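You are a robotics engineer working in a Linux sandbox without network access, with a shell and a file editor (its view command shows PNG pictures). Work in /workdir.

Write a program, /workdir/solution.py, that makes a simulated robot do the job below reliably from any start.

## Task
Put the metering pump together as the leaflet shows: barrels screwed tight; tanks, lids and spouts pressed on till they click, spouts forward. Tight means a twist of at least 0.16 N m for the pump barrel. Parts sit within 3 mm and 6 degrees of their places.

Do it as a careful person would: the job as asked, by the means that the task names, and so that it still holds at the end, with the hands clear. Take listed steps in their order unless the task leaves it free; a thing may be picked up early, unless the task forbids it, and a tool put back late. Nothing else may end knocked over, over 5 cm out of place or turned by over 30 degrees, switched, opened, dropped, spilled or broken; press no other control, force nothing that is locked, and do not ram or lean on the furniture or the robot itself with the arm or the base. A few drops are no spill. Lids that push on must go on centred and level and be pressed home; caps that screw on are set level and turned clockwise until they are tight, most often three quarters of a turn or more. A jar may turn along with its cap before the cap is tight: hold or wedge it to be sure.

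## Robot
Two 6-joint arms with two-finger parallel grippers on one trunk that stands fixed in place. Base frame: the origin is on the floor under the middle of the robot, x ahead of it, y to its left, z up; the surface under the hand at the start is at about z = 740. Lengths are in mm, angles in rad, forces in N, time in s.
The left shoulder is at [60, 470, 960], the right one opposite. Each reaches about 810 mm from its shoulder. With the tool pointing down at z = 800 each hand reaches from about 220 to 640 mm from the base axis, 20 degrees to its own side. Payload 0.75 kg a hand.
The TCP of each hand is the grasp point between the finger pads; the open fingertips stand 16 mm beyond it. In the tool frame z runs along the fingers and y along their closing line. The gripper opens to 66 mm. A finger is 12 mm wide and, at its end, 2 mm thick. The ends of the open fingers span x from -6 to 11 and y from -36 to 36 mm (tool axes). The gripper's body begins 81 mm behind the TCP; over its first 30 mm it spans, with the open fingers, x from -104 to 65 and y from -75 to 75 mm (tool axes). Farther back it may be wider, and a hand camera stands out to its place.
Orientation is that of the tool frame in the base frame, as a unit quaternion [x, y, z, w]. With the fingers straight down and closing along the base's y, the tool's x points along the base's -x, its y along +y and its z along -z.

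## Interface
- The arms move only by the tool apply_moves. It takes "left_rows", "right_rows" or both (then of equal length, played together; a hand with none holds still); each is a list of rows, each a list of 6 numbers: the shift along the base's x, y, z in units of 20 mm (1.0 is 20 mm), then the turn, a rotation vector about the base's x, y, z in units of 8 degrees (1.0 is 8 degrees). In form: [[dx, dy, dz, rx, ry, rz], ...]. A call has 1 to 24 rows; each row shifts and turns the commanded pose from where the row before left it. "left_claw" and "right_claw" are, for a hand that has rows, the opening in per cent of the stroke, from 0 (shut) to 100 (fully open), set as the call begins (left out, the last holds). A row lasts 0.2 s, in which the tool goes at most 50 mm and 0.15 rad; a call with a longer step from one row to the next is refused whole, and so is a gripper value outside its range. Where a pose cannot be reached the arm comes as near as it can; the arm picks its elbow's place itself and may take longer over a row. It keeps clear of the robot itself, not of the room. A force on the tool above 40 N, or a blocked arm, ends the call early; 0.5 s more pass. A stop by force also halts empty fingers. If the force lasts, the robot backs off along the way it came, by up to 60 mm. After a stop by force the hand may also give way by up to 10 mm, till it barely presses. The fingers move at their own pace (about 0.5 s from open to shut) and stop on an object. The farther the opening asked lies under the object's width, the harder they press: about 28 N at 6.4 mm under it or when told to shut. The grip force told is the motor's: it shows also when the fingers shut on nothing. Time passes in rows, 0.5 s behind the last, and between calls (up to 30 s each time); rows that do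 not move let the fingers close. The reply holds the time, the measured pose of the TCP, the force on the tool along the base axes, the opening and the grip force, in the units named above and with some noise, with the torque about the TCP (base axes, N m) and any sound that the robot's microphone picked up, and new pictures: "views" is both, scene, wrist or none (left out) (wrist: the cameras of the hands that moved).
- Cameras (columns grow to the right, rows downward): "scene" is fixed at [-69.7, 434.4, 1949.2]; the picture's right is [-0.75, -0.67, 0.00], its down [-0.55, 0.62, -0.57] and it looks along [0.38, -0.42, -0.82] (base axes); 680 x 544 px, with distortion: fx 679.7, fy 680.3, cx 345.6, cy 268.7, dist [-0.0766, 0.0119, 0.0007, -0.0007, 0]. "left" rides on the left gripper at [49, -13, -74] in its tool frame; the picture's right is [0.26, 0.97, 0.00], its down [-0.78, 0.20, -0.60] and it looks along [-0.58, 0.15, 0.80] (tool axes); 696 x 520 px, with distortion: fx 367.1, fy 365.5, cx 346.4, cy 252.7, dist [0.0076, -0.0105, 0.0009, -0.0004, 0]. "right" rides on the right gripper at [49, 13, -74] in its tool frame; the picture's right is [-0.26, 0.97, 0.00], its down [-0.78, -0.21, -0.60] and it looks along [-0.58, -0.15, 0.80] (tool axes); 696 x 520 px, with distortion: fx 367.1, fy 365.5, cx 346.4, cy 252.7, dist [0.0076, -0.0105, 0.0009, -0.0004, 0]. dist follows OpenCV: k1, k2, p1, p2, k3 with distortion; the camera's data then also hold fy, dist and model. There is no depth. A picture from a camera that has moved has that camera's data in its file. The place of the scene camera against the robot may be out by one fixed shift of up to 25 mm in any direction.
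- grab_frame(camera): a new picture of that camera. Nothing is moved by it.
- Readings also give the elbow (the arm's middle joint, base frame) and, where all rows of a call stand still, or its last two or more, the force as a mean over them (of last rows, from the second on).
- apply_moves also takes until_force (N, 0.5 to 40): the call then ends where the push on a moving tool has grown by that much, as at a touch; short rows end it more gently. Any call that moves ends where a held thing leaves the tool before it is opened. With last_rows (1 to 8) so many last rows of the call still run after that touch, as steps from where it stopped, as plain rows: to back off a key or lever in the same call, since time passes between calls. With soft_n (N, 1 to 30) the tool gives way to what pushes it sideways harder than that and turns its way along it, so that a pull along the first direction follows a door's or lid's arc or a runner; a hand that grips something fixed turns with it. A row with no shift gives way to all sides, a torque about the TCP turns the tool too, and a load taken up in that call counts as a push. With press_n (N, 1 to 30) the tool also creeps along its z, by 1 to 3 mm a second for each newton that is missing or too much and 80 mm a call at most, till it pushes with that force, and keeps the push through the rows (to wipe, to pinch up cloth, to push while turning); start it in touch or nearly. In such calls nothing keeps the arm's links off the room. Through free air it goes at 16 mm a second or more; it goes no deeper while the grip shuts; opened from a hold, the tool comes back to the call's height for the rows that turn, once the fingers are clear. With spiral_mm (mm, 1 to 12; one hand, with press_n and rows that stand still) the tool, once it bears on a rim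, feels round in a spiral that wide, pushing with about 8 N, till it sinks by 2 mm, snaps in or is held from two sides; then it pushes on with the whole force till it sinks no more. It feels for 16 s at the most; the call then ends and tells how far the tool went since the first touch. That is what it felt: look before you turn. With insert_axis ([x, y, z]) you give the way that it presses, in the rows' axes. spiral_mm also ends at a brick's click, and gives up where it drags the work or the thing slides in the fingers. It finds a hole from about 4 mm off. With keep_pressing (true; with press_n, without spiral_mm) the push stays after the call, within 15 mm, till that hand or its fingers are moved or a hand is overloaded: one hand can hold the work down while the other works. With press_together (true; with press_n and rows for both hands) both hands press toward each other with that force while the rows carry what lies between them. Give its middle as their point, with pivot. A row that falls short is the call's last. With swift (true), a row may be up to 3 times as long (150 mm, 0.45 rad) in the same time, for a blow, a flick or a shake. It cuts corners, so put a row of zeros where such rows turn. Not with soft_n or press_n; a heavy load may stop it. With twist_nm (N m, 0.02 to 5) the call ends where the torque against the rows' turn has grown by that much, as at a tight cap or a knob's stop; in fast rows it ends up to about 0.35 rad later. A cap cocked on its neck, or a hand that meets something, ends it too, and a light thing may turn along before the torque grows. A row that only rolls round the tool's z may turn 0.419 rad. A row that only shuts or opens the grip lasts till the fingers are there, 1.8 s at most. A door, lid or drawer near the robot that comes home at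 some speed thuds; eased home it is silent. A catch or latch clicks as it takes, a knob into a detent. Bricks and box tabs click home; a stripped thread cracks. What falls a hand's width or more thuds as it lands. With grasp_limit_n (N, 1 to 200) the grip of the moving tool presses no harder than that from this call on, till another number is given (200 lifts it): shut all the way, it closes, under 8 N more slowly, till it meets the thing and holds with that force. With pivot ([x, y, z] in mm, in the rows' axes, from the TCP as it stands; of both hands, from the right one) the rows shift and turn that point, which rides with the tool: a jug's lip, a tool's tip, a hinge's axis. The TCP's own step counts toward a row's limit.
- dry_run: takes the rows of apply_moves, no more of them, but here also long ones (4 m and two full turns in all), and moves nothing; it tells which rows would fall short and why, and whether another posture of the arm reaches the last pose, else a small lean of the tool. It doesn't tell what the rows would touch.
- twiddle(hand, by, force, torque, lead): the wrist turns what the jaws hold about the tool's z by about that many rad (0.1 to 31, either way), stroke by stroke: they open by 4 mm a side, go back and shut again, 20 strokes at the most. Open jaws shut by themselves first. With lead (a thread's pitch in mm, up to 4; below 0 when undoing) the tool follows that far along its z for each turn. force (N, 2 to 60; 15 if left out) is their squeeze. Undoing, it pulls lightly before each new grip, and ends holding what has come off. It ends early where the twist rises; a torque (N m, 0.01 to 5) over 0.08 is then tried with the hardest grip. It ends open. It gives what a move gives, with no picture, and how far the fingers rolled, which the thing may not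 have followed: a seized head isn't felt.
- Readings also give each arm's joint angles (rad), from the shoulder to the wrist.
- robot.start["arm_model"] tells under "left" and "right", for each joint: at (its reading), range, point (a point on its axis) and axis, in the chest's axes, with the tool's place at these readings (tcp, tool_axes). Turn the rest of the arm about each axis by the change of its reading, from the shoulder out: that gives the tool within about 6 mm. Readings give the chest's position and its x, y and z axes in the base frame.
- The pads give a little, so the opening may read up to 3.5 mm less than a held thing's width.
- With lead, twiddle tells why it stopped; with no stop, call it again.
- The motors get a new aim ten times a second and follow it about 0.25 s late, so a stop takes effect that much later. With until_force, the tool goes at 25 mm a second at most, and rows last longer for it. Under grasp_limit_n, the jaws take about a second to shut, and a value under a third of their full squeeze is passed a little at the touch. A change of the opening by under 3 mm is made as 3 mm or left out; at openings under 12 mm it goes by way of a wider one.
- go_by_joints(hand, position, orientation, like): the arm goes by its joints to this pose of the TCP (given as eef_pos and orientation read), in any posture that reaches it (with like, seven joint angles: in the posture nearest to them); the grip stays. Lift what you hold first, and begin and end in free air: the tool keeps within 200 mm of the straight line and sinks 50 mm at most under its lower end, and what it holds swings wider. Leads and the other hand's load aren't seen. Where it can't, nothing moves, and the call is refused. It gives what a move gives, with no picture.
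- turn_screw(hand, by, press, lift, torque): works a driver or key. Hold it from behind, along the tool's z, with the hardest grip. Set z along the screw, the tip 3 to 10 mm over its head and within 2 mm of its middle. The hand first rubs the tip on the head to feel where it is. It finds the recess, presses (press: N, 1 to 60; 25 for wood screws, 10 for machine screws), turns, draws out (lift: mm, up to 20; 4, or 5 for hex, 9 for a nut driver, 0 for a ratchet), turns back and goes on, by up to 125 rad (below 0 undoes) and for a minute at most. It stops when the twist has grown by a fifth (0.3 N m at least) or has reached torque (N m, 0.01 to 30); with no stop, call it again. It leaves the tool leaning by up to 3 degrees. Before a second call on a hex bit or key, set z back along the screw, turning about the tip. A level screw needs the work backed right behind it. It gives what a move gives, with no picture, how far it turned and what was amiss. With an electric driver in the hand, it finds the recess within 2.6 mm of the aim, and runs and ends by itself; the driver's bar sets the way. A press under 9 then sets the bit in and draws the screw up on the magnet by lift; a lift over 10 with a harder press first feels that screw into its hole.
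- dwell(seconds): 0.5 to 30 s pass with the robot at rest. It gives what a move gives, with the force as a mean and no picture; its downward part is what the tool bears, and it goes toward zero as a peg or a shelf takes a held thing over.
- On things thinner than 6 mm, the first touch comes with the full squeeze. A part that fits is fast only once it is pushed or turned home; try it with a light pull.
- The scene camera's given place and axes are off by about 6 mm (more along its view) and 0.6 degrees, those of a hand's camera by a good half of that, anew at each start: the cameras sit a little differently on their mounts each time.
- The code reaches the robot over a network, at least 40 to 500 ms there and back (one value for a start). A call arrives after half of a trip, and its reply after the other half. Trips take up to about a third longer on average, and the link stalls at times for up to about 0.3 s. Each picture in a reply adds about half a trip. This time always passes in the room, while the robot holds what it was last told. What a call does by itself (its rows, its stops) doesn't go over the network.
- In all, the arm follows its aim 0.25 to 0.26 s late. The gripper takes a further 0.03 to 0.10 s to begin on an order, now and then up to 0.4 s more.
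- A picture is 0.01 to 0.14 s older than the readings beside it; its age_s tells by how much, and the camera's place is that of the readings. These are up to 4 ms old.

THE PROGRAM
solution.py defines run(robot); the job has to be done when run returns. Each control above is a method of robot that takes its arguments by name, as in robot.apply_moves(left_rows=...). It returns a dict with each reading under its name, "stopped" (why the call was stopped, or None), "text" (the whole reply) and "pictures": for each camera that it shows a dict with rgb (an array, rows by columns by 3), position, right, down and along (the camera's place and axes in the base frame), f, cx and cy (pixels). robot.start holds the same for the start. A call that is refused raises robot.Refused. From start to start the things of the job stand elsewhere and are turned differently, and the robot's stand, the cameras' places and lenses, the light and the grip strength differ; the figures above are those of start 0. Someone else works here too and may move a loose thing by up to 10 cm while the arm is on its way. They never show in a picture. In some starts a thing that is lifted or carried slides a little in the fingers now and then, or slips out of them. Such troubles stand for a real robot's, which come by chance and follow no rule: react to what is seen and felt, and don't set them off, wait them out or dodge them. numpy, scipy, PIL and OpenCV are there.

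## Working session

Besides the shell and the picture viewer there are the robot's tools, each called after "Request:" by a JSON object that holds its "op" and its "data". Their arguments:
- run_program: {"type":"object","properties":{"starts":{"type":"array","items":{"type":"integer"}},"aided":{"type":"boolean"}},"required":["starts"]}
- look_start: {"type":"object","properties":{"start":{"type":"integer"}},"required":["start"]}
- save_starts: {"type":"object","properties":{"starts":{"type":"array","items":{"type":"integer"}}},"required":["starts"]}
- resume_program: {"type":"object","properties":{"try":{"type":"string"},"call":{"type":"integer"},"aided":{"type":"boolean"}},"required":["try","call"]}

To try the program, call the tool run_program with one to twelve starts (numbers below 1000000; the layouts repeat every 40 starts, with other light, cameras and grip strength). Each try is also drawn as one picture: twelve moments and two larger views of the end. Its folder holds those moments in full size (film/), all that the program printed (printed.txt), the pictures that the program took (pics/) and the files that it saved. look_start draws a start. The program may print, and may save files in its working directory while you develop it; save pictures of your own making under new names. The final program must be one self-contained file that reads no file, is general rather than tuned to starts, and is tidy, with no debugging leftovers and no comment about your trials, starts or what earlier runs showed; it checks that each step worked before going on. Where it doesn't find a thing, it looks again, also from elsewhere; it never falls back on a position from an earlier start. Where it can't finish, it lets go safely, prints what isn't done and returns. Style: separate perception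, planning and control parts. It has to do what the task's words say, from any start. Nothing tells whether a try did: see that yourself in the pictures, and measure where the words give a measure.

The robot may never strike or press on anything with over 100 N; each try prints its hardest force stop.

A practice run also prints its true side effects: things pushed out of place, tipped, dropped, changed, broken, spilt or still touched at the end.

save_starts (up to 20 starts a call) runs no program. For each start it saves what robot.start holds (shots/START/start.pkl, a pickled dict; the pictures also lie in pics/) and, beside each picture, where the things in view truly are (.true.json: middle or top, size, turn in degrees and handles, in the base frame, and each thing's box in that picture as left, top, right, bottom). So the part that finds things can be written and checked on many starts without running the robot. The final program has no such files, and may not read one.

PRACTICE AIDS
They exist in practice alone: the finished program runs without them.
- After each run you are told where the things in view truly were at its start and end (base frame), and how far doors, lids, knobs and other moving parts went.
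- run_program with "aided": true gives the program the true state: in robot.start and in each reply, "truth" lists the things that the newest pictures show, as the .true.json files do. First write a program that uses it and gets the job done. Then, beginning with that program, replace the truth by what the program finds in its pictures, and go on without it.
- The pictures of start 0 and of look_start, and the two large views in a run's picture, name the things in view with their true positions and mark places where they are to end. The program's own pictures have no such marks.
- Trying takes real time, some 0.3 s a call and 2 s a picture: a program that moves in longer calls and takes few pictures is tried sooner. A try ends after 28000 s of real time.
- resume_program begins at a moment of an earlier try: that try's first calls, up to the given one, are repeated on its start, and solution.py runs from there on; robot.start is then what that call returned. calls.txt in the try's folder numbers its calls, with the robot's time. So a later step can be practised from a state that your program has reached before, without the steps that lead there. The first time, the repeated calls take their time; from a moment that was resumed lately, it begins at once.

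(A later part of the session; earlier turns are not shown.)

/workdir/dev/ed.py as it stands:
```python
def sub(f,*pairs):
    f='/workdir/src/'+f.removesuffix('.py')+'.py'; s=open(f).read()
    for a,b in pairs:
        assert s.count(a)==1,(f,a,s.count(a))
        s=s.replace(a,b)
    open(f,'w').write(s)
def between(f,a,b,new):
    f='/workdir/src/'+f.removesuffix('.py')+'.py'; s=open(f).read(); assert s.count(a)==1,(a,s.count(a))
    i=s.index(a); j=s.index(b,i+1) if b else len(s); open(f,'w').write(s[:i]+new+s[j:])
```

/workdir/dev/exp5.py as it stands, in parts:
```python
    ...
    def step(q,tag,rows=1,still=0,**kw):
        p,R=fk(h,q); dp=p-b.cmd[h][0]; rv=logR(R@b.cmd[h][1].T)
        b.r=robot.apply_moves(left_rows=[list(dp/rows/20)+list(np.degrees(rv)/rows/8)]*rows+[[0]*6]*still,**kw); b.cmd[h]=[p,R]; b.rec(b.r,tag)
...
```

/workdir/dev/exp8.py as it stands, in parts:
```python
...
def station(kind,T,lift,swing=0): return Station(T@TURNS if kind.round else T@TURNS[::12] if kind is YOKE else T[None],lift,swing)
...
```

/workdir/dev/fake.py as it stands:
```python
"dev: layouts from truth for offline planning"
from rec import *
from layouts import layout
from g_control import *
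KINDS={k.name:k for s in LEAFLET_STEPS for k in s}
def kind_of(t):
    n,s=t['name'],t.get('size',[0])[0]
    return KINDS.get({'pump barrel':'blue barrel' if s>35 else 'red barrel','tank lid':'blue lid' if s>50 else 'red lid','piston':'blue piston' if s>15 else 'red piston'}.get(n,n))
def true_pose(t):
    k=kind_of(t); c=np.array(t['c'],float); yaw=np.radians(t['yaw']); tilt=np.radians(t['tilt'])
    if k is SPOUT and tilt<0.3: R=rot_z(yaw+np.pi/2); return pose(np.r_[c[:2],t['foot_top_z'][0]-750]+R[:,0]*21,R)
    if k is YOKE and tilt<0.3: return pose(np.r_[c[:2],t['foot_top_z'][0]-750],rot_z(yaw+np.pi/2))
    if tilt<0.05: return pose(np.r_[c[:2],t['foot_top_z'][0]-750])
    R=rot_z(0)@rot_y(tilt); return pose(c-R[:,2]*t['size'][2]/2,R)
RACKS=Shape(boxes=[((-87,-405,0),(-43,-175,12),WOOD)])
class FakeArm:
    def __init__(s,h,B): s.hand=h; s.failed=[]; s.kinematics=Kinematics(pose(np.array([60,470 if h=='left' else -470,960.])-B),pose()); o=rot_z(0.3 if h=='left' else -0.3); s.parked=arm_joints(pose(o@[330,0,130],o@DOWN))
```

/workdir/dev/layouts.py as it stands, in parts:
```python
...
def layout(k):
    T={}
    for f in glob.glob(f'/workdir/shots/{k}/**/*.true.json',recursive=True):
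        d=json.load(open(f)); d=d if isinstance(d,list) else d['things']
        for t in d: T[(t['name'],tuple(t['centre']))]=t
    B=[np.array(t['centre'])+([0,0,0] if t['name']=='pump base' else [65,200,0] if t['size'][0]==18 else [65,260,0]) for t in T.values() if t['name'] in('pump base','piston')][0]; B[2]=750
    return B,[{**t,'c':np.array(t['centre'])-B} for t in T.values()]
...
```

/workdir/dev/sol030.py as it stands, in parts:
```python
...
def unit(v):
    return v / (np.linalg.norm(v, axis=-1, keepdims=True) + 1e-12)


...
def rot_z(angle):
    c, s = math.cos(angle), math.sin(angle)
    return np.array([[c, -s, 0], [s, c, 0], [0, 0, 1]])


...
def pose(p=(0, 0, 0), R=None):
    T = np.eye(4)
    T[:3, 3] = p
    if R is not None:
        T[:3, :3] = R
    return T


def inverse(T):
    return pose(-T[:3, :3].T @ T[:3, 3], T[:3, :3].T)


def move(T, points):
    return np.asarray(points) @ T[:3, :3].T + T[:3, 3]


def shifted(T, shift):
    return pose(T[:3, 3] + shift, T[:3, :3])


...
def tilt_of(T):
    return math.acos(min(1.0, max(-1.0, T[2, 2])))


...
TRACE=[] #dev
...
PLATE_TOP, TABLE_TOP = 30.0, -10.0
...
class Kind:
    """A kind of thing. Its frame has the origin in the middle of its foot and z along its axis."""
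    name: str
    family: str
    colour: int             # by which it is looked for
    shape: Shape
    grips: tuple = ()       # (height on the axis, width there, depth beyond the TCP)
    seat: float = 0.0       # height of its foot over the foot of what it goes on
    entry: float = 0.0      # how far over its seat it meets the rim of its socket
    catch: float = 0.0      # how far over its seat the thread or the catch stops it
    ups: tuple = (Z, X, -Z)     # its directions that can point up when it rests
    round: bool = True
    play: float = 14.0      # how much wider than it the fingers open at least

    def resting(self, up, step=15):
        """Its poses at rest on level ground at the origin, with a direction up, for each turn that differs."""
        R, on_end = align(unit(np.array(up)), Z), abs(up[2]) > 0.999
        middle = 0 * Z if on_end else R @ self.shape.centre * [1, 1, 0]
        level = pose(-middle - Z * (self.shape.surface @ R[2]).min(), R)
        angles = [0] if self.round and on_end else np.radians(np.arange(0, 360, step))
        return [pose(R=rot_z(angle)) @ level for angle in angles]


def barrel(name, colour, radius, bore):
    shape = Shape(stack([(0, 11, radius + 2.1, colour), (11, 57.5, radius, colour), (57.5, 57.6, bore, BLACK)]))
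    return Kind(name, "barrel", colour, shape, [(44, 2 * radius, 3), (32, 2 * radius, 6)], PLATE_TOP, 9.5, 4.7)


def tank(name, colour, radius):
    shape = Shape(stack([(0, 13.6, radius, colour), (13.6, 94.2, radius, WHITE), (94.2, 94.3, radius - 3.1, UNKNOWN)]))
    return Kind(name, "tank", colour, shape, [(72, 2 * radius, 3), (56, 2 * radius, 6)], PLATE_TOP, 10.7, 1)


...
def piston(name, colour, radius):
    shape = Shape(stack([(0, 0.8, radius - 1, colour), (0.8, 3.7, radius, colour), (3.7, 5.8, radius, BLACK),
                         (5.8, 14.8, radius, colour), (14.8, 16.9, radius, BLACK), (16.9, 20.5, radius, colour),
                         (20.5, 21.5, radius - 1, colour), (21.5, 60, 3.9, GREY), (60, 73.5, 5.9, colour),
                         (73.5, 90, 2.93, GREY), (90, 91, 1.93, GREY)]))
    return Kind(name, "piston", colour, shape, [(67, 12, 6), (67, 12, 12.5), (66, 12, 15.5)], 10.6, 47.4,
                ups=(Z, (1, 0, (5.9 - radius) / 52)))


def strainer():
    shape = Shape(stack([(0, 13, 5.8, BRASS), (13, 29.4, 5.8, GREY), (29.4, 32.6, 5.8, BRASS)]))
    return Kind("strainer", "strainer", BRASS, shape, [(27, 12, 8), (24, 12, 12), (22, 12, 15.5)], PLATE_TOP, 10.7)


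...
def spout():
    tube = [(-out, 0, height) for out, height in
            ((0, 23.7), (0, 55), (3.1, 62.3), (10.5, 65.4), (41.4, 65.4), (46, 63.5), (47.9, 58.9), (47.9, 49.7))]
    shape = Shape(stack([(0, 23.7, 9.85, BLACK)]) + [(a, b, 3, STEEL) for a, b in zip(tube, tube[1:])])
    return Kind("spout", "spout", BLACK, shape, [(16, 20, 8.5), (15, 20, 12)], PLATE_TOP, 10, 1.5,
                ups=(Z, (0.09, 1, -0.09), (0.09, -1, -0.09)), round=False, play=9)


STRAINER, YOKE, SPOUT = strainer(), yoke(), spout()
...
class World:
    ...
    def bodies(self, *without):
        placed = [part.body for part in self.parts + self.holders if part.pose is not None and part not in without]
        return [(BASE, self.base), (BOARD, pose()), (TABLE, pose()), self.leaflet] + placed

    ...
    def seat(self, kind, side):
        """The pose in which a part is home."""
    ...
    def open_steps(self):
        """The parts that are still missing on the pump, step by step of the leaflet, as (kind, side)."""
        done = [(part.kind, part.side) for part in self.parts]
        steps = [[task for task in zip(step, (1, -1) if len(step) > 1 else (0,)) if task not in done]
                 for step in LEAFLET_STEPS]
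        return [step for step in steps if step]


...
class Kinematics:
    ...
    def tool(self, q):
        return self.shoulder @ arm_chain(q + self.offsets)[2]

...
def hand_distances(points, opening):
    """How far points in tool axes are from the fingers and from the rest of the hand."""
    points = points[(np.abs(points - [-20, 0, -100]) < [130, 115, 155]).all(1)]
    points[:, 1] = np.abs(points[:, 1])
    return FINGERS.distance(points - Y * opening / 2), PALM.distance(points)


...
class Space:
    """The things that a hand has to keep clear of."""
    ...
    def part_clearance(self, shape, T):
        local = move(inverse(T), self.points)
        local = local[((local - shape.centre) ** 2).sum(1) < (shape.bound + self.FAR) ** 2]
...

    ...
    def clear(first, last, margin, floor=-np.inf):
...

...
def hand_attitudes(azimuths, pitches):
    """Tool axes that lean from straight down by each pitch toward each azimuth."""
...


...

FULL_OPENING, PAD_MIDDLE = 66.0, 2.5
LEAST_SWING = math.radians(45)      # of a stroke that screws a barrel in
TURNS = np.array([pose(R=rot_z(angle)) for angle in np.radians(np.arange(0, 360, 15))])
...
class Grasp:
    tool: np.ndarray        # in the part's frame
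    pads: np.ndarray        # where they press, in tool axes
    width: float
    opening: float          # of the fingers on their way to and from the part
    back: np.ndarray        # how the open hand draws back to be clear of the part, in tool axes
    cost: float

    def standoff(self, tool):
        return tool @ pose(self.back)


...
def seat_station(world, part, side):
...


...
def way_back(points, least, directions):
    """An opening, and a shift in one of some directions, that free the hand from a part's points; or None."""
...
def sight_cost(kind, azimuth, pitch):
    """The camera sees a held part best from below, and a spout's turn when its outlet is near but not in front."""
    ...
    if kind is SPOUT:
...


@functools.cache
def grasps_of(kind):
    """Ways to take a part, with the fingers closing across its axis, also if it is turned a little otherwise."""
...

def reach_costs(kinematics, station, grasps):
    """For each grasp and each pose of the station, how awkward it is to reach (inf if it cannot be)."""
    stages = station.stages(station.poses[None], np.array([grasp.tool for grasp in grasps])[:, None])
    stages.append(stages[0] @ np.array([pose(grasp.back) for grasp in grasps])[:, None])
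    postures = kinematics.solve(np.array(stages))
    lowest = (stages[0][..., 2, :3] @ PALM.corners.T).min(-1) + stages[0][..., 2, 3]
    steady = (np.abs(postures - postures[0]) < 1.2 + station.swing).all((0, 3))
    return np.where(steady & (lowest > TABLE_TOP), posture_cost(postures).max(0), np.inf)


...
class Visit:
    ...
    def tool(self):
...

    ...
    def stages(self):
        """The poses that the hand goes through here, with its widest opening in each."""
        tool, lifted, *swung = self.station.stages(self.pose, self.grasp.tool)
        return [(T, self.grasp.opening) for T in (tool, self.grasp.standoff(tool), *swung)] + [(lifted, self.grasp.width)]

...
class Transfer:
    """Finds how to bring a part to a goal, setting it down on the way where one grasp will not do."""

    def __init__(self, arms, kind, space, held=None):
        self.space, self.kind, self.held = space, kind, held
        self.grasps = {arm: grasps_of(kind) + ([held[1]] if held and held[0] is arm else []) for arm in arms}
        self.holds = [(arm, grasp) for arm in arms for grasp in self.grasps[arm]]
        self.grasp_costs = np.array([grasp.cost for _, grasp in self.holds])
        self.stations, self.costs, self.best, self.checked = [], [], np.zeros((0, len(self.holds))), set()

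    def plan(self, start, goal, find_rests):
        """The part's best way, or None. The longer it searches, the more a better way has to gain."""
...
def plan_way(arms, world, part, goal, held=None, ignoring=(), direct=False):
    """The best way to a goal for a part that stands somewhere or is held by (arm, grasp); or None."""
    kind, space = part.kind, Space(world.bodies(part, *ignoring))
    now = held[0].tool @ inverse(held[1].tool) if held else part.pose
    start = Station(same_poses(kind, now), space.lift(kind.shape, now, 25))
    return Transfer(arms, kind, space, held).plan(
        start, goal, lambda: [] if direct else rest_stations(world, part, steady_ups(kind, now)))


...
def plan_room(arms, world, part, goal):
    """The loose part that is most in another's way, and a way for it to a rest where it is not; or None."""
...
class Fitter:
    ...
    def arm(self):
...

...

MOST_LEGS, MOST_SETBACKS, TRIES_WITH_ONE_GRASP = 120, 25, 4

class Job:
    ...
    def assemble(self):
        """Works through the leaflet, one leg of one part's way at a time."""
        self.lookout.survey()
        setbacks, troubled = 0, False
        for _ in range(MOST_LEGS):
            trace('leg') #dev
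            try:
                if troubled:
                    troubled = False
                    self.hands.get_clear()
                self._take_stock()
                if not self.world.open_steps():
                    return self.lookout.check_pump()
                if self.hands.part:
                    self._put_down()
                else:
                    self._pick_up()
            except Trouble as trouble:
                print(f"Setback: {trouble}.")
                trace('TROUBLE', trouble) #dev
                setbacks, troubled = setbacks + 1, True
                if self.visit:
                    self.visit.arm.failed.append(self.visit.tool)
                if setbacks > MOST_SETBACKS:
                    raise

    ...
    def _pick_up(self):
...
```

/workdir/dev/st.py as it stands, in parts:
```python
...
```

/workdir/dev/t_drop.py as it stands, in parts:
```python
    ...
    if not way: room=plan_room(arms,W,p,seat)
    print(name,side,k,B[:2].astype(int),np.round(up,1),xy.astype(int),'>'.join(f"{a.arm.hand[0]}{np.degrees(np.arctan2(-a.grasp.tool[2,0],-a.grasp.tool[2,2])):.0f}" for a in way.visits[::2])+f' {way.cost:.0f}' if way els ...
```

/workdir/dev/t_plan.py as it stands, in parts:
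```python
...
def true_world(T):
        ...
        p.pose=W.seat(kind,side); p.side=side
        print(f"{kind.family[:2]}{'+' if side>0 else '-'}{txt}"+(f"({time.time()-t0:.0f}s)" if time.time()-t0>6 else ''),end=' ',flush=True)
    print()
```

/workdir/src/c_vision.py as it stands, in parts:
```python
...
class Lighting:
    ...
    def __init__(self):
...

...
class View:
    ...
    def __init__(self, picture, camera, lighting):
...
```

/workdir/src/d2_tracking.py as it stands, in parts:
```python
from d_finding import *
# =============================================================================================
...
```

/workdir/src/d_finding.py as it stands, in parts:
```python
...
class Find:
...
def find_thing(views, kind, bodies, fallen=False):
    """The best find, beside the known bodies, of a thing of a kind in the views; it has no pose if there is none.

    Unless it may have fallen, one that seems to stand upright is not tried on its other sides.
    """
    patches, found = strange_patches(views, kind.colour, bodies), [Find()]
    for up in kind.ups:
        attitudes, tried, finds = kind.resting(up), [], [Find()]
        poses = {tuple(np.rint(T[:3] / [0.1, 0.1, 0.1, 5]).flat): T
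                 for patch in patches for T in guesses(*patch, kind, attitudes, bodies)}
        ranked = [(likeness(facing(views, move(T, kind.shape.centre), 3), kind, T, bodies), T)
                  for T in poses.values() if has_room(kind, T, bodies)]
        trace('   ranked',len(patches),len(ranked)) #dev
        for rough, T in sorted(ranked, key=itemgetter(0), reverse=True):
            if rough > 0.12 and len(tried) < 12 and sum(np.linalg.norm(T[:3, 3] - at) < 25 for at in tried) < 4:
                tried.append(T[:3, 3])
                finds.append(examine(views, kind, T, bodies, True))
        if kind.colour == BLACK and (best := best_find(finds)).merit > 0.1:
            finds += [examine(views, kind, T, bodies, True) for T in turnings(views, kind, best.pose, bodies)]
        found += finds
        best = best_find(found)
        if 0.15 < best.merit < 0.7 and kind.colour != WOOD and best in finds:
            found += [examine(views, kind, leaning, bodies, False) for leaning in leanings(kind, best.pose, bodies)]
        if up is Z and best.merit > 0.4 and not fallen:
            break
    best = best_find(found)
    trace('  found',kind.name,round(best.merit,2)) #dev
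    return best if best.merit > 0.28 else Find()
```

View /tmp/m.png

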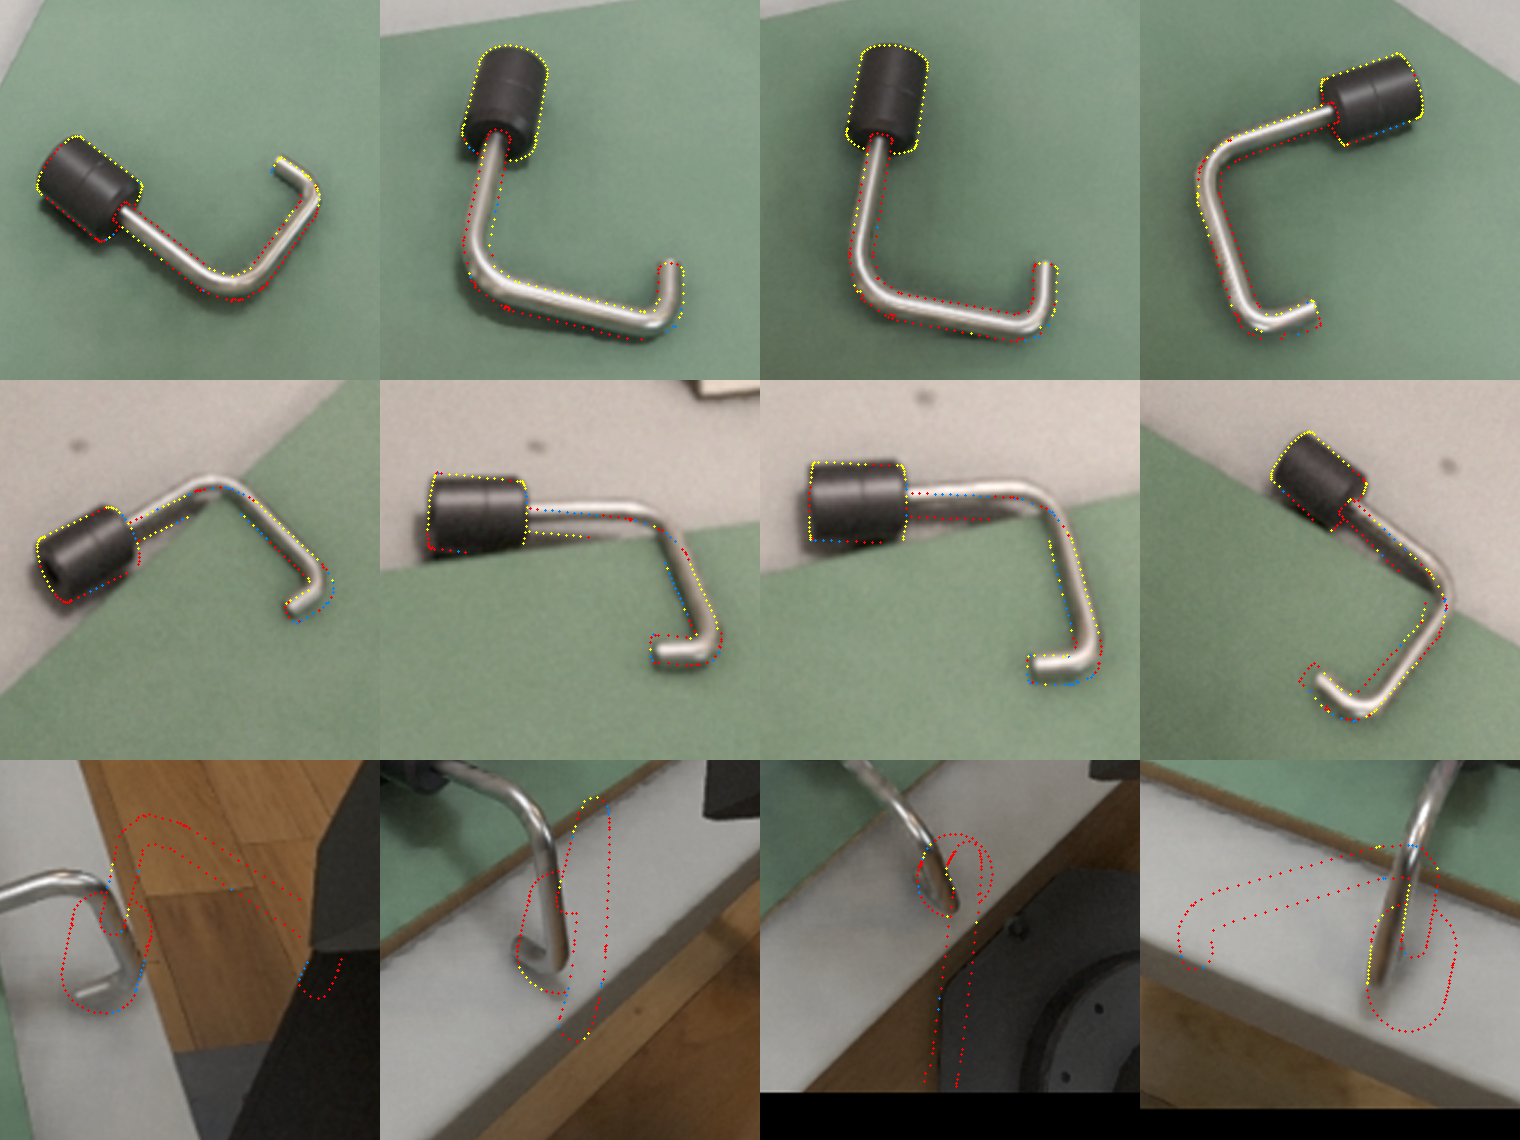

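```bash
cd /workdir/dev; cat t_plan.py | head -30; cat > t_drop2.py <<'E'
"parts dropped early on their way: can they be planned?"
from t_plan import *
import os
TRACE.clear()
names=sys.argv[1].split(','); 
for seed in eval(sys.argv[2]):
    rng=np.random.default_rng(seed); name=names[seed%len(names)]
    k=int(rng.integers(40)); B,T=layout(k); arms=[FakeArm(h,B) for h in('left','right')]; W=true_world(T); kind=KINDS[name.replace('_',' ')]
    while True:
        steps=W.open_steps(); step=sorted(steps[0],key=lambda t:t[1]*(1 if t[0] is SPOUT or B[1]>=0 else -1)); kd,side=step[0]
        p=[p for p in W.parts if p.kind is kd and not p.mounted][0]
        if kd is kind and not(len(step)>1 and step[1][0] is kind and rng.random()<0.5): break
        p.pose=W.seat(kd,side); p.side=side
    c0=p.centre; p.pose=None; sp=Space(W.bodies()[:1]+W.bodies()[3:]); up=kind.ups[1 if kind is not SPOUT else rng.integers(1,3)]
    while True:
        R=kind.resting(up); xy=(c0+(W.seat(kd,side)[:3,3]-c0)*rng.uniform(0,0.5))[:2]+rng.normal(0,40,2); P=shifted(R[rng.integers(len(R))],[*xy,0])
        if not(-135<xy[0]<205 and abs(xy[1])<440): P=shifted(P,-10*Z)
        if sp.part_clearance(kind.shape,P)>0 and xy[0]>-165 and Space(W.bodies()[1:2]).part_clearance(kind.shape,P)>-3: break
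    p.pose=P; t0=time.time(); seat=seat_station(W,p,side); way=plan_way(arms,W,p,seat); how=''
    if not way and 'rescue' in plan_way.__code__.co_varnames and not os.environ.get('NORESCUE'): way=plan_way(arms,W,p,seat,rescue=True); how='RESCUE '
    room=None if way else plan_room(arms,W,p,seat)
    d=min(np.linalg.norm((a.kinematics.shoulder[:3,3]-p.centre)[:2]) for a in arms)
    print(seed,name,k,B[:2].astype(int),xy.astype(int),f'reach {d:.0f} gap {sp.part_clearance(kind.shape,P):.0f}',how+'>'.join(f"{a.arm.hand[0]}{np.degrees(np.arctan2(-a.grasp.tool[2,0],-a.grasp.tool[2,2])):.0f}" for a in way.visits[::2])+f' {way.cost:.0f}' if way else 'room' if room else 'FAIL',f'{time.time()-t0:.0f}s',flush=True)
E
N=blue_barrel,red_barrel,strainer,strainer,resin_tank,hardener_tank,blue_piston,red_piston,spout,spout,spout
(OMP_NUM_THREADS=1 timeout 560 python -u t_drop2.py $N "range(0,55)" > /tmp/d1.txt 2>&1 &); OMP_NUM_THREADS=1 timeout 560 python -u t_drop2.py $N "range(55,110)" > /tmp/d2.txt 2>&1; sleep 5; cat /tmp/d1.txt /tmp/d2.txt | wc -l; grep -hE "FAIL|room|Error" /tmp/d1.txt /tmp/d2.txt
```

```text
from fake import *
def true_world(T):
    W=World()
    for t in T:
        k=kind_of(t)
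        if not k: continue
        P=true_pose(t); free=[p for p in W.parts if p.kind is k and p.pose is None]
        if free and not any(p.pose is not None and np.linalg.norm(p.pose[:3,3]-P[:3,3])<5 for p in W.parts): free[0].pose=P
    W.holders+=[Part(RACK,pose([-66,-290,0])),Part(PEG,pose([-51,300,0])),Part(PEG,pose([-51,370,0]))]
    leaf=[t for t in T if 'leaflet' in t['name']]
    if leaf: R=rot_z(np.radians(leaf[0]['yaw']+90)); W.leaflet=(LEAFLET,pose(leaf[0]['c']*[1,1,0]-R[:,0]*52-10*Z,R@rot_y(LEAFLET_LEAN)))
    else: W.leaflet=(LEAFLET,pose([max([262]+[p.centre[0]+75 for p in W.parts if p.pose is not None and abs(p.centre[1])<260]),0,-10],rot_y(LEAFLET_LEAN)))
    return W
if __name__=='__main__':
  for k in map(int,sys.argv[1:]):
    B,T=layout(k); arms=[FakeArm(h,B) for h in('left','right')]; W=true_world(T); print('==',k,B[:2].astype(int),end=' ')
    while steps:=W.open_steps():
        step=sorted(steps[0],key=lambda t:t[1]*(1 if t[0] is SPOUT or B[1]>=0 else -1)); kind,side=step[0]; t0=time.time(); txt=''
        P=[p for p in W.parts if p.kind is kind and not p.mounted]; K=[p for p in P if p.pose is not None]
        if not K: p=P[0]; txt='?'
        for n in range(6*bool(K)):
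            seat=seat_station(W,K[0],side); legs=[(p,plan_way(arms,W,p,seat)) for p in K]; legs=[l for l in legs if l[1]]
            if not legs and (r:=plan_room(arms,W,K[0],seat)): legs=[r]; txt+=f'[{r[0].kind.name}->{r[1].visits[1].pose[:2,3].astype(int)}]'
            if not legs: p=K[0]; txt+=f'FAIL{p.pose[:3,3].astype(int)}'; break
            p,leg=min(legs,key=lambda l:l[1].cost); a,b=leg.visits[:2]; G=a.grasp.tool; arm=a.arm; kin=arm.kinematics
            txt+=f"{arm.hand[0]}{np.degrees(np.arctan2(-G[2,0],-G[2,2])):.0f}"+(f'a{np.degrees(np.arctan2(G[0,1]*-1,G[1,1])):.0f}' if kind is SPOUT else '')+(f'={leg.cost:.0f}' if leg.cost>5 else '')
            sp=Space(W.bodies()); q=kin.solve(a.grasp.standoff(a.tool))
            if route(kin,sp,arm.parked,q,a.grasp.opening) is None: txt+='!in'
            p.pose=None; sp=Space(W.bodies())
            if route(kin,sp,kin.solve(shifted(a.tool,Z*a.station.lift)),kin.solve(shifted(b.tool,Z*b.station.lift)),a.grasp.width,(kind.shape,inverse(G))) is None: txt+='!carry'
107
2 strainer 33 [485   0] [  51 -161] reach 568 gap 35 room 7s
13 strainer 35 [435 100] [ 130 -166] reach 647 gap 30 FAIL 4s
35 strainer 4 [435 100] [ 138 -110] reach 689 gap 28 FAIL 4s
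39 blue_piston 39 [ 435 -100] [-100 -178] reach 335 gap 7 FAIL 5s
40 red_piston 22 [535 -50] [-150 -234] reach 374 gap 35 FAIL 5s
49 hardener_tank 1 [ 435 -100] [ 137 -250] reach 526 gap 3 room 5s
56 red_barrel 14 [485 -50] [ 272 -288] reach 710 gap 35 FAIL 2s
57 strainer 2 [435  50] [ 178 -171] reach 655 gap 35 room 8s
66 blue_barrel 37 [435 100] [106 111] reach 546 gap 4 room 3s
67 red_barrel 31 [485  50] [ 185 -207] reach 686 gap 22 FAIL 2s
69 strainer 2 [435  50] [  44 -166] reach 549 gap 27 room 6s
79 strainer 4 [435 100] [  88 -119] reach 647 gap 6 FAIL 5s
88 blue_barrel 20 [485 -50] [  32 -167] reach 523 gap 8 room 3s
91 strainer 29 [485 -50] [128 -72] reach 653 gap 18 FAIL 4s
100 red_barrel 30 [485  50] [ 134 -142] reach 675 gap 21 FAIL 2s
103 resin_tank 22 [535 -50] [174 138] reach 754 gap 35 FAIL 1s
```

```bash
cd /workdir/dev; python - <<'E'
from ed import *
sub('b2_kit',
('''    play: float = 14.0      # how much wider than it the fingers open at least
''','''    play: float = 14.0      # how much wider than it the fingers open at least
    rescues: tuple = ()     # (height, width) where the fingertips can also pick it up when it has fallen
'''),
('''[(44, 2 * radius, 3), (32, 2 * radius, 6)], PLATE_TOP, 9.5, 4.7)''','''[(44, 2 * radius, 3), (32, 2 * radius, 6)], PLATE_TOP, 9.5, 4.7,
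                rescues=[(22, 2 * radius), (48, 2 * radius)])'''),
('''[(72, 2 * radius, 3), (56, 2 * radius, 6)], PLATE_TOP, 10.7, 1)''','''[(72, 2 * radius, 3), (56, 2 * radius, 6)], PLATE_TOP, 10.7, 1,
                rescues=[(18, 2 * radius), (47, 2 * radius), (80, 2 * radius)])'''),
('''ups=(Z, (1, 0, (5.9 - radius) / 52)))''','''ups=(Z, (1, 0, (5.9 - radius) / 52)), rescues=[(10, 2 * radius), (67, 12), (40, 8), (84, 6)])'''),
('''(22, 12, 15.5)], PLATE_TOP, 10.7)''','''(22, 12, 15.5)], PLATE_TOP, 10.7,
                rescues=[(16, 12), (6, 12), (27, 12)])'''),
('''round=False, play=9)''','''round=False, play=9, rescues=[(12, 20), (42, 6)])'''))
sub('f2_plan',
('''    cost: float

    def standoff''','''    cost: float
    rescue: bool = False    # with the fingertips, which may graze the ground; only to bring a fallen part to a rest

    def standoff'''),
('''        return [(T, self.grasp.opening) for T in (tool, self.grasp.standoff(tool), *swung)] + [(lifted, self.grasp.width)]''',
'''        wide = shifted(tool, Z * GRAZE * self.grasp.rescue), self.grasp.standoff(tool), *swung
        return [(T, self.grasp.opening) for T in wide] + [(lifted, self.grasp.width)]'''),
('''FULL_OPENING, PAD_MIDDLE = 66.0, 2.5
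''','''FULL_OPENING, PAD_MIDDLE, GRAZE = 66.0, 2.5, 3.0
'''),
('''    return np.where(steady & (lowest > TABLE_TOP), posture''','''    fit = np.array([[station.side is None or not grasp.rescue] for grasp in grasps])
    return np.where(fit & steady & (lowest > TABLE_TOP), posture'''),
('''    def __init__(self, arms, kind, space, held=None):
        self.space, self.kind, self.held = space, kind, held
        self.grasps = {arm: grasps_of(kind) + ([held[1]] if held and held[0] is arm else []) for arm in arms}
''','''    def __init__(self, arms, grasps, space, held=None):
        self.space, self.held = space, held
        self.grasps = {arm: grasps + ([held[1]] if held and held[0] is arm else []) for arm in arms}
'''),
('''    return Transfer(arms, kind, space, held).plan(''','''    grasps = grasps_of(kind) + (rescues_of(kind) if not held and tilt_of(now) > 0.5 else [])
    return Transfer(arms, grasps, space, held).plan('''))
between('f2_plan','@functools.cache\ndef grasps_of','def reach_costs','''def grasps_at(kind, height, width, depth, play, azimuths, pitches, cost):
    """The grasps at one place of a part, with the fingers closing across its axis, that the hand has room for."""
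    surface, pads = kind.shape.surface, np.array([PAD_MIDDLE, 0, depth])
    blurred = surface if kind.round else np.vstack([surface @ rot_z(-0.06), surface @ rot_z(0.06)])
    for azimuth, pitch in itertools.product(np.radians([0] if kind.round else azimuths), np.radians(pitches)):
        attitude = hand_attitudes([azimuth], [pitch])[0]
        tool = pose(Z * height - attitude @ pads, attitude)
        fingers, palm = hand_distances(move(inverse(tool), blurred), width)
        directions = [unit(-attitude[:, 2] * [1, 0, 1]) @ attitude] * (math.cos(azimuth) > 0.9) + [-Z]
        if fingers > -0.8 and palm > 6 and (way := way_back(move(inverse(tool), surface), width + play, directions)):
            yield Grasp(tool, pads, width, *way, cost + sight_cost(kind, azimuth, pitch))


@functools.cache
def grasps_of(kind):
    azimuths = [-11, -6, 6, 11, *range(0, 360, 15)]
    pitches = [*range(-170, 181, 10), 35, 45, 55] if kind.round else [-45, -30, -15, 0, 15, 25, 35, 42, 50, 60, 75, 90, 110, 125]
    return [grasp for rank, grip in enumerate(kind.grips)
            for grasp in grasps_at(kind, *grip, kind.play, azimuths, pitches, 0.5 * rank)]


@functools.cache
def rescues_of(kind):
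    pitches = [*range(30, 151, 15), *range(-150, -29, 15)] if kind.round else range(30, 151, 20)
    return [replace(grasp, rescue=True) for rank, place in enumerate(kind.rescues)
            for grasp in grasps_at(kind, *place, 15.5, 8, range(0, 360, 15), pitches, RESCUE_COST + rank)]


''')
sub('f2_plan',('''LEAST_SWING = math''','''RESCUE_COST = 10.0
LEAST_SWING = math'''))
sub('d_finding',('return best if best.merit > 0.28 else Find()','return best if best.merit > (0.22 if fallen else 0.28) else Find()'))
sub('k_job',('MOST_LEGS, MOST_SETBACKS, TRIES_WITH_ONE_GRASP = 120, 25, 4','MOST_LEGS, MOST_SETBACKS, MOST_DEAD_ENDS, TRIES_WITH_ONE_GRASP = 140, 35, 7, 4'),
('setbacks, troubled = 0, False','setbacks, dead_ends, troubled = 0, 0, False'),
('''                else:
                    self._pick_up()
''','''                else:
                    self._pick_up()
                dead_ends = 0
'''),
('''                if setbacks > MOST_SETBACKS:''','''                else:
                    dead_ends += 1
                if setbacks > MOST_SETBACKS or dead_ends > MOST_DEAD_ENDS:'''))
E
N=blue_barrel,red_barrel,strainer,strainer,resin_tank,hardener_tank,blue_piston,red_piston,spout,spout,spout
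(OMP_NUM_THREADS=1 timeout 560 python -u t_drop2.py $N "[13,35,39,40,56,67,8,9,10]" > /tmp/d1.txt 2>&1 &); OMP_NUM_THREADS=1 timeout 560 python -u t_drop2.py $N "[79,91,100,103,2,49,57,66,69,88]" > /tmp/d2.txt 2>&1; sleep 25; cat /tmp/d1.txt /tmp/d2.txt
```

```text
13 strainer 35 [435 100] [ 130 -166] reach 647 gap 30 r75>r55 20 5s
35 strainer 4 [435 100] [ 138 -110] reach 689 gap 28 r90>r50>l-0 24 7s
39 blue_piston 39 [ 435 -100] [-100 -178] reach 335 gap 7 r60>r-0 21 7s
40 red_piston 22 [535 -50] [-150 -234] reach 374 gap 35 r60>r10 17 5s
56 red_barrel 14 [485 -50] [ 272 -288] reach 710 gap 35 r90>r50 21 2s
67 red_barrel 31 [485  50] [ 185 -207] reach 686 gap 22 r90>r50 21 2s
8 spout 28 [435 100] [-34 322] reach 344 gap 13 l-45>r35 12 7s
9 spout 16 [435 100] [-46 214] reach 364 gap 35 l-45>l35 15 7s
10 spout 31 [485  50] [ 62 144] reach 560 gap 31 l60>l35 15 6s
79 strainer 4 [435 100] [  88 -119] reach 647 gap 6 r-75>r45>l-0 24 8s
91 strainer 29 [485 -50] [128 -72] reach 653 gap 18 r75>r45 22 4s
100 red_barrel 30 [485  50] [ 134 -142] reach 675 gap 21 r90>r45 21 2s
103 resin_tank 22 [535 -50] [174 138] reach 754 gap 35 l120>l60 24 1s
2 strainer 33 [485   0] [  51 -161] reach 568 gap 35 r90>r50>l20 25 7s
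49 hardener_tank 1 [ 435 -100] [ 137 -250] reach 526 gap 3 r45>r10 14 2s
57 strainer 2 [435  50] [ 178 -171] reach 655 gap 35 r120>r55>l-0 28 7s
66 blue_barrel 37 [435 100] [106 111] reach 546 gap 4 l75>l-0 18 3s
69 strainer 2 [435  50] [  44 -166] reach 549 gap 27 r90>r55>r20 24 9s
88 blue_barrel 20 [485 -50] [  32 -167] reach 523 gap 8 r90>r50 19 2s
```

```bash
cd /workdir; f=runs/030_start44/log.txt; n=$(grep -n "did not go home" $f | head -1 | cut -d: -f1); sed -n "$((n-175)),$((n+8))p" $f | grep -vE "t=|settle|base " | cut -c1-150 | awk 'NR<40 || NR>150 || NR%6==0'
```

```text
[260]    refit spout 0.49 0.67 71 True [-0.2   0.16  0.07  0.04 -0.15  0.08]
[260]    refit spout 0.0 0.0 0 False [0. 0. 0. 0. 0. 0.]
[264]    refit blue barrel 0.78 0.81 120 True [ 0.24 -0.46 -0.06  0.12  0.07  0.11]
[267]    reached [ 0.08 -0.85  0.03 -0.1   0.06 -0.22]
[269]    shut 31.2 32.5 28.5 [-0.09 -0.43 -0.31  0.09  0.01 -0.13]
[270]    standing 0.84 80 [ 0.07  0.14 -0.42 -0.98 -0.58  0.07]
[272]       TRUTH pump barrel [68, 316, 41] foot 17.0 tilt 92 yaw 24
[272]    held 0.87 83 [ 0.11 -0.25  0.3   0.08  0.05 -0.03] | moved 0.88 84 [ 0.11 -0.25  0.3   0.09  0.1  -0.03]
[272]   -->  1 [-18.2   45.24  29.91] 3.8
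[272]    aside [64.01 20.68 34.5 ]
[275]       TRUTH pump barrel [46, 66, 93] foot 63.0 tilt 1 yaw 42
[275]    held 0.83 77 [ 0.2   0.44  0.25  0.28 -0.18  0.  ] | moved 0.85 78 [ 0.19  0.42  0.33 -0.17 -0.02 -0.06]
[278]       TRUTH pump barrel [-19, 44, 79] foot 49.0 tilt 1 yaw 42
[278]    held 0.8 74 [ 0.14  0.33  0.3   0.26 -0.03  0.  ] | moved 0.79 74 [ 0.16  0.37  0.3   0.25 -0.05 -0.03]
[282]     lower 10.4 [ 0.28  0.05 10.96] [-8.5  3.9  2.3] 
[283]     lower 8.4 [ 0.93 -0.19  9.91] [-9.3  4.2  4. ] 
[284]     lower 6.4 [ 1.07 -0.28  9.8 ] [-1.6  3.3  6.8] 
[285]       TRUTH pump barrel [-17, 44, 68] foot 39.0 tilt 1 yaw 42
[285]    held 0.79 69 [ 0.17  0.66  0.3   0.51 -0.11  0.  ] | moved 0.78 68 [ 0.22  0.78  0.28  0.58 -0.14  0.03]
[285]    standing 0.76 67 [ 0.02  0.06 -0.01 -0.08  0.02  0.  ]
[285]    missed [0.92 0.07 9.85]
[294]     lower 9.8 [ 0.29 -0.28 10.8 ] [-4.7  2.   2.6] 
[295]     lower 7.8 [ 0.46 -0.37  9.93] [-6.2  3.7  5.4] 
[296]     lower 5.8 [ 0.58 -0.38  9.85] [-8.7  5.6  7.4] 
[297]    held 0.81 70 [ 0.09  0.28  0.11  0.28 -0.06  0.  ] | moved 0.81 70 [ 0.11  0.36  0.03  0.7  -0.2  -0.03]
[297]    standing 0.8 69 [ 0.    0.02 -0.04  0.13 -0.03 -0.  ]
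[297]    missed [ 0.78 -0.09  9.79]
[302]     lower 10.7 [-0.53 -0.92 11.6 ] [-5.8  2.4  2.4] 
[303]     lower 8.7 [-0.59 -0.82 10.06] [-7.6  4.7  4.1] 
[304]     lower 6.7 [-0.16 -0.69  9.88] [-6.4  3.7  4.8] 
[305]     lower 4.7 [ 0.16 -1.1   9.4 ] [-10.    5.4   7.1] 
[306]    held 0.8 69 [ 0.26  0.63  0.13  0.67 -0.35  0.  ] | moved 0.79 70 [ 0.25  0.6   0.16  0.43 -0.28 -0.08]
[306]    standing 0.79 68 [ 0.02  0.03 -0.01 -0.01 -0.01 -0.  ]
[306]    missed [ 0.21 -0.42  9.6 ]
[311]     lower 10.6 [ 0.71  1.04 10.7 ] [-11.5   4.9   3.6] 
[312]     lower 8.6 [ 0.82  0.66 10.57] [-6.7  2.6  4.3] 
[313]     lower 6.6 [ 0.66 -0.03 10.14] [-12.8   5.3   7.5] 
[314]    held 0.77 68 [ 0.02  0.04  0.02 -0.03 -0.01  0.  ] | moved 0.81 71 [ 0.01  0.01  0.05 -0.3   0.07 -0.03]
[314]    standing 0.78 68 [-0.02 -0.01 -0.06  0.22 -0.03 -0.  ]
[321]     lower 7.4 [ 1.5  -0.34 10.71] [-7.9  4.8  5.6] 
[329]     lower 8.5 [-0.69  0.47  9.44] [-5.4  2.6  2.2] 
[338]     turn 5 torque 0.07 [0.04 0.19 5.43] [-9.1  4.8  5.4] 31.5 
[353]     turn 20 torque 0.00 [-0.12  0.18  4.39] [-10.    3.9   3.7] 31.7 
[368]     turn 35 torque 0.04 [-0.47  0.36  4.72] [-11.5   6.6   6. ] 31.2 
[383]     turn 50 torque 0.04 [-0.11  0.19  4.82] [-11.8   5.3   4.8] 31.9 
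[398]     turn 65 torque 0.03 [-0.37  0.27  4.89] [-11.6   4.9   6. ] 31.2 
[413]     turn 80 torque 0.03 [-0.13  0.13  4.91] [-9.2  3.8  5.3] 31.9 
[428]     turn 95 torque 0.01 [-0.36  0.12  4.3 ] [-9.   3.7  3.8] 31.2 
[443]     turn 110 torque 0.04 [-0.32 -0.17  4.02] [-9.8  3.8  3.6] 31.9 
[458]     turn 125 torque -0.00 [-0.2   0.51  3.6 ] [-8.6  4.   3.6] 31.2 
[473]     turn 140 torque 0.03 [-0.05  0.15  4.51] [-10.7   4.4   5. ] 31.9 
[488]     turn 155 torque -0.03 [-0.13  0.32  4.28] [-10.5   4.2   4. ] 31.2 
[503]     turn 170 torque 0.06 [-1.01 -0.7   4.  ] [-12.6   4.6   2.7] 31.5 
[518]     turn 185 torque 0.03 [-0.11  0.01  3.12] [-9.6  5.   1.2] 31.2 
[533]     turn 200 torque -0.02 [-0.61 -0.08  3.98] [-10.9   4.1   2.2] 31.5 
[548]     turn 215 torque 0.02 [0.11 0.36 4.21] [-10.4   5.5   2.2] 31.5 
[563]     turn 230 torque -0.07 [-0.81 -0.67  4.05] [-11.4   5.1   3.3] 31.2 
[578]     turn 245 torque 0.06 [-0.34 -0.2   4.71] [-10.1   4.2   3.3] 31.5 
[580]     regrip [ 0.36 -0.08 -0.34 -0.07 -0.07  0.07]
[582] TROUBLE the blue barrel did not go home
[584] ===== blue barrel 1 0.0 [('left', 0, 32.5, [-18, 45, 33]), ('left', 0, 32.5, [-17, 44, 29])]
[587]       TRUTH pump barrel [-18, 45, 63] foot 34.0 tilt 0 yaw 173
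[587]    refit blue barrel 0.81 0.85 56 True [ 0.14 -0.06  0.45 -0.01 -0.05  0.  ]
[587]    refit resin tank 0.63 0.89 101 False [-0.15 -0.02  0.02  0.09 -0.03  0.  ]
[590]    refit blue barrel 0.47 0.54 77 True [ 0.07 -0.17  0.76 -0.04  0.12 -0.  ]
[592]    reached [-0.29 -0.24 -0.6   0.03  0.16 -0.36]
```

```bash
cd /workdir; ls; ls dev; wc -l src/*.py; ls runs | tail -12; cat dev/resume.txt 2>/dev/null; ls dev/sabotage.txt 2>/dev/null
```

```text
dev
pics
runs
shots
solution.py
src
start0
__pycache__
an1.py
an10.py
an11.py
an12.py
an13.py
an14.py
an15.py
an16.py
an2.py
an3.py
an4.py
an5.py
an6.py
an7.py
an8.py
arm1.py
ba0.py
base1.py
base2.py
base3.py
build.py
cal.py
calls.py
crop1.py
crop2.py
crop3.py
dims.py
ed.py
exp1.py
exp10.py
exp11.py
exp12.py
exp13.py
exp14.py
exp2.py
exp3.py
exp4.py
exp5.py
exp6.py
exp7.py
exp8.py
exp9.py
fake.py
fingfit.py
fitset.py
harness.py
harvest.py
hull1.py
kin0.py
layouts.py
mont.py
parts1.py
parts2.py
parts3.py
parts4.py
parts5.py
pic.py
pics.py
plot.py
rec.py
replay.py
resume.txt
servo.py
sol027.py
sol029.py
sol030.py
src027
src029
src030
st.py
t_base.py
t_drop.py
t_drop2.py
t_drops.py
t_fallen.py
t_find.py
t_fing.py
t_held.py
t_held2.py
t_hold.py
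t_p3.py
t_plan.py
t_plan2.py
t_post.py
t_survey.py
util.py
views1.py
vis.py
   107 src/a_geometry.py
   112 src/b2_kit.py
   107 src/b_shapes.py
    91 src/c2_world.py
   289 src/c_vision.py
    89 src/d2_tracking.py
   237 src/d_finding.py
   102 src/e_kinematics.py
   301 src/f2_plan.py
   176 src/f_space.py
   157 src/g_control.py
   157 src/h_hands.py
   160 src/i_lookout.py
   273 src/j_fitter.py
   127 src/k_job.py
  2485 total
029_start33
029_start38
029_start5
029_start6
030_start41
030_start42
030_start43
030_start44
030_start47
030_start48
030_start49
030_start55
/workdir/runs/027_start2/state_739.pkl
```

```bash
cd /workdir; cat dev/build.py; cat dev/t_survey.py; grep -n "_swing\|def _screw" src/*.py
```

```text
"build.py [dev] -> /workdir/solution.py"
import sys,re,glob
order='a_geometry b_shapes b2_kit c_vision c2_world d_finding d2_tracking e_kinematics f_space f2_plan g_control h_hands i_lookout j_fitter k_job'.split()
dev='dev' in sys.argv; out=[]
for n in order:
    L=open(f'/workdir/src/{n}.py').read().split('\n')
    L=[l for l in L if not re.match(r'from \w+ import \*',l) and (dev or not l.rstrip().endswith('#dev'))]
    out.append('\n'.join(L).strip('\n'))
s=out[0]
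for part in out[1:]: s+=('\n\n\n' if part.startswith(('#','def','class','@')) or True else '\n\n')+part
if dev: s+='\n\n'+open('/workdir/dev/harness.py').read()
open(sys.argv[-1] if sys.argv[-1].endswith('.py') and len(sys.argv)>1 else '/workdir/solution.py','w').write(s+'\n')
import sys,time,glob; sys.path.insert(0,'/workdir/dev')
from st import *
g=build(); globals().update({k:v for k,v in g.items() if k[0]!='_' and k not in('run','load')})
for run in sys.argv[1:]:
    st=min(int(f.split('_')[-1][:-4]) for f in glob.glob(f'/workdir/runs/{run}/state_*')); job=state(g,run,st); vs=views_of(g,job,run,range(4,st+1)); W=job.world
    B=pickle.load(open(f'/workdir/runs/{run}/B.pkl','rb')); tr=[t for v in vs for t in v.truth or []]
    old={p:p.pose for p in W.parts+W.holders}
    for p in old: p.pose=None
    print('==',run,len(vs),end=' '); t0=time.time()
    for p in sorted(old,key=lambda p:SEARCH_ORDER.index(p.kind.family)):
        f=find_thing(vs,p.kind,W.bodies()); p.pose=f.pose
        if f.pose is None: print(p.kind.family[:4],'NONE',end='; '); continue
        d=min(np.linalg.norm(np.array(t['centre'])-B-p.centre) for t in tr) if p.kind.colour!=WOOD else 0
        print(p.kind.family[:4],f'{f.merit:.2f}',f'{d:.0f}'+(f' t{np.degrees(tilt_of(f.pose)):.0f}' if tilt_of(f.pose)>0.05 else ''),end='; ')
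    print(f'{time.time()-t0:.0f}s',flush=True)
src/j_fitter.py:173:    def _swing(self, goal, grasp):
src/j_fitter.py:231:    def _screw(self, goal):
src/j_fitter.py:235:        low, high = self._swing(goal, hands.grasp)
src/j_fitter.py:251:                low, high = self._swing(goal, hands.grasp)
```

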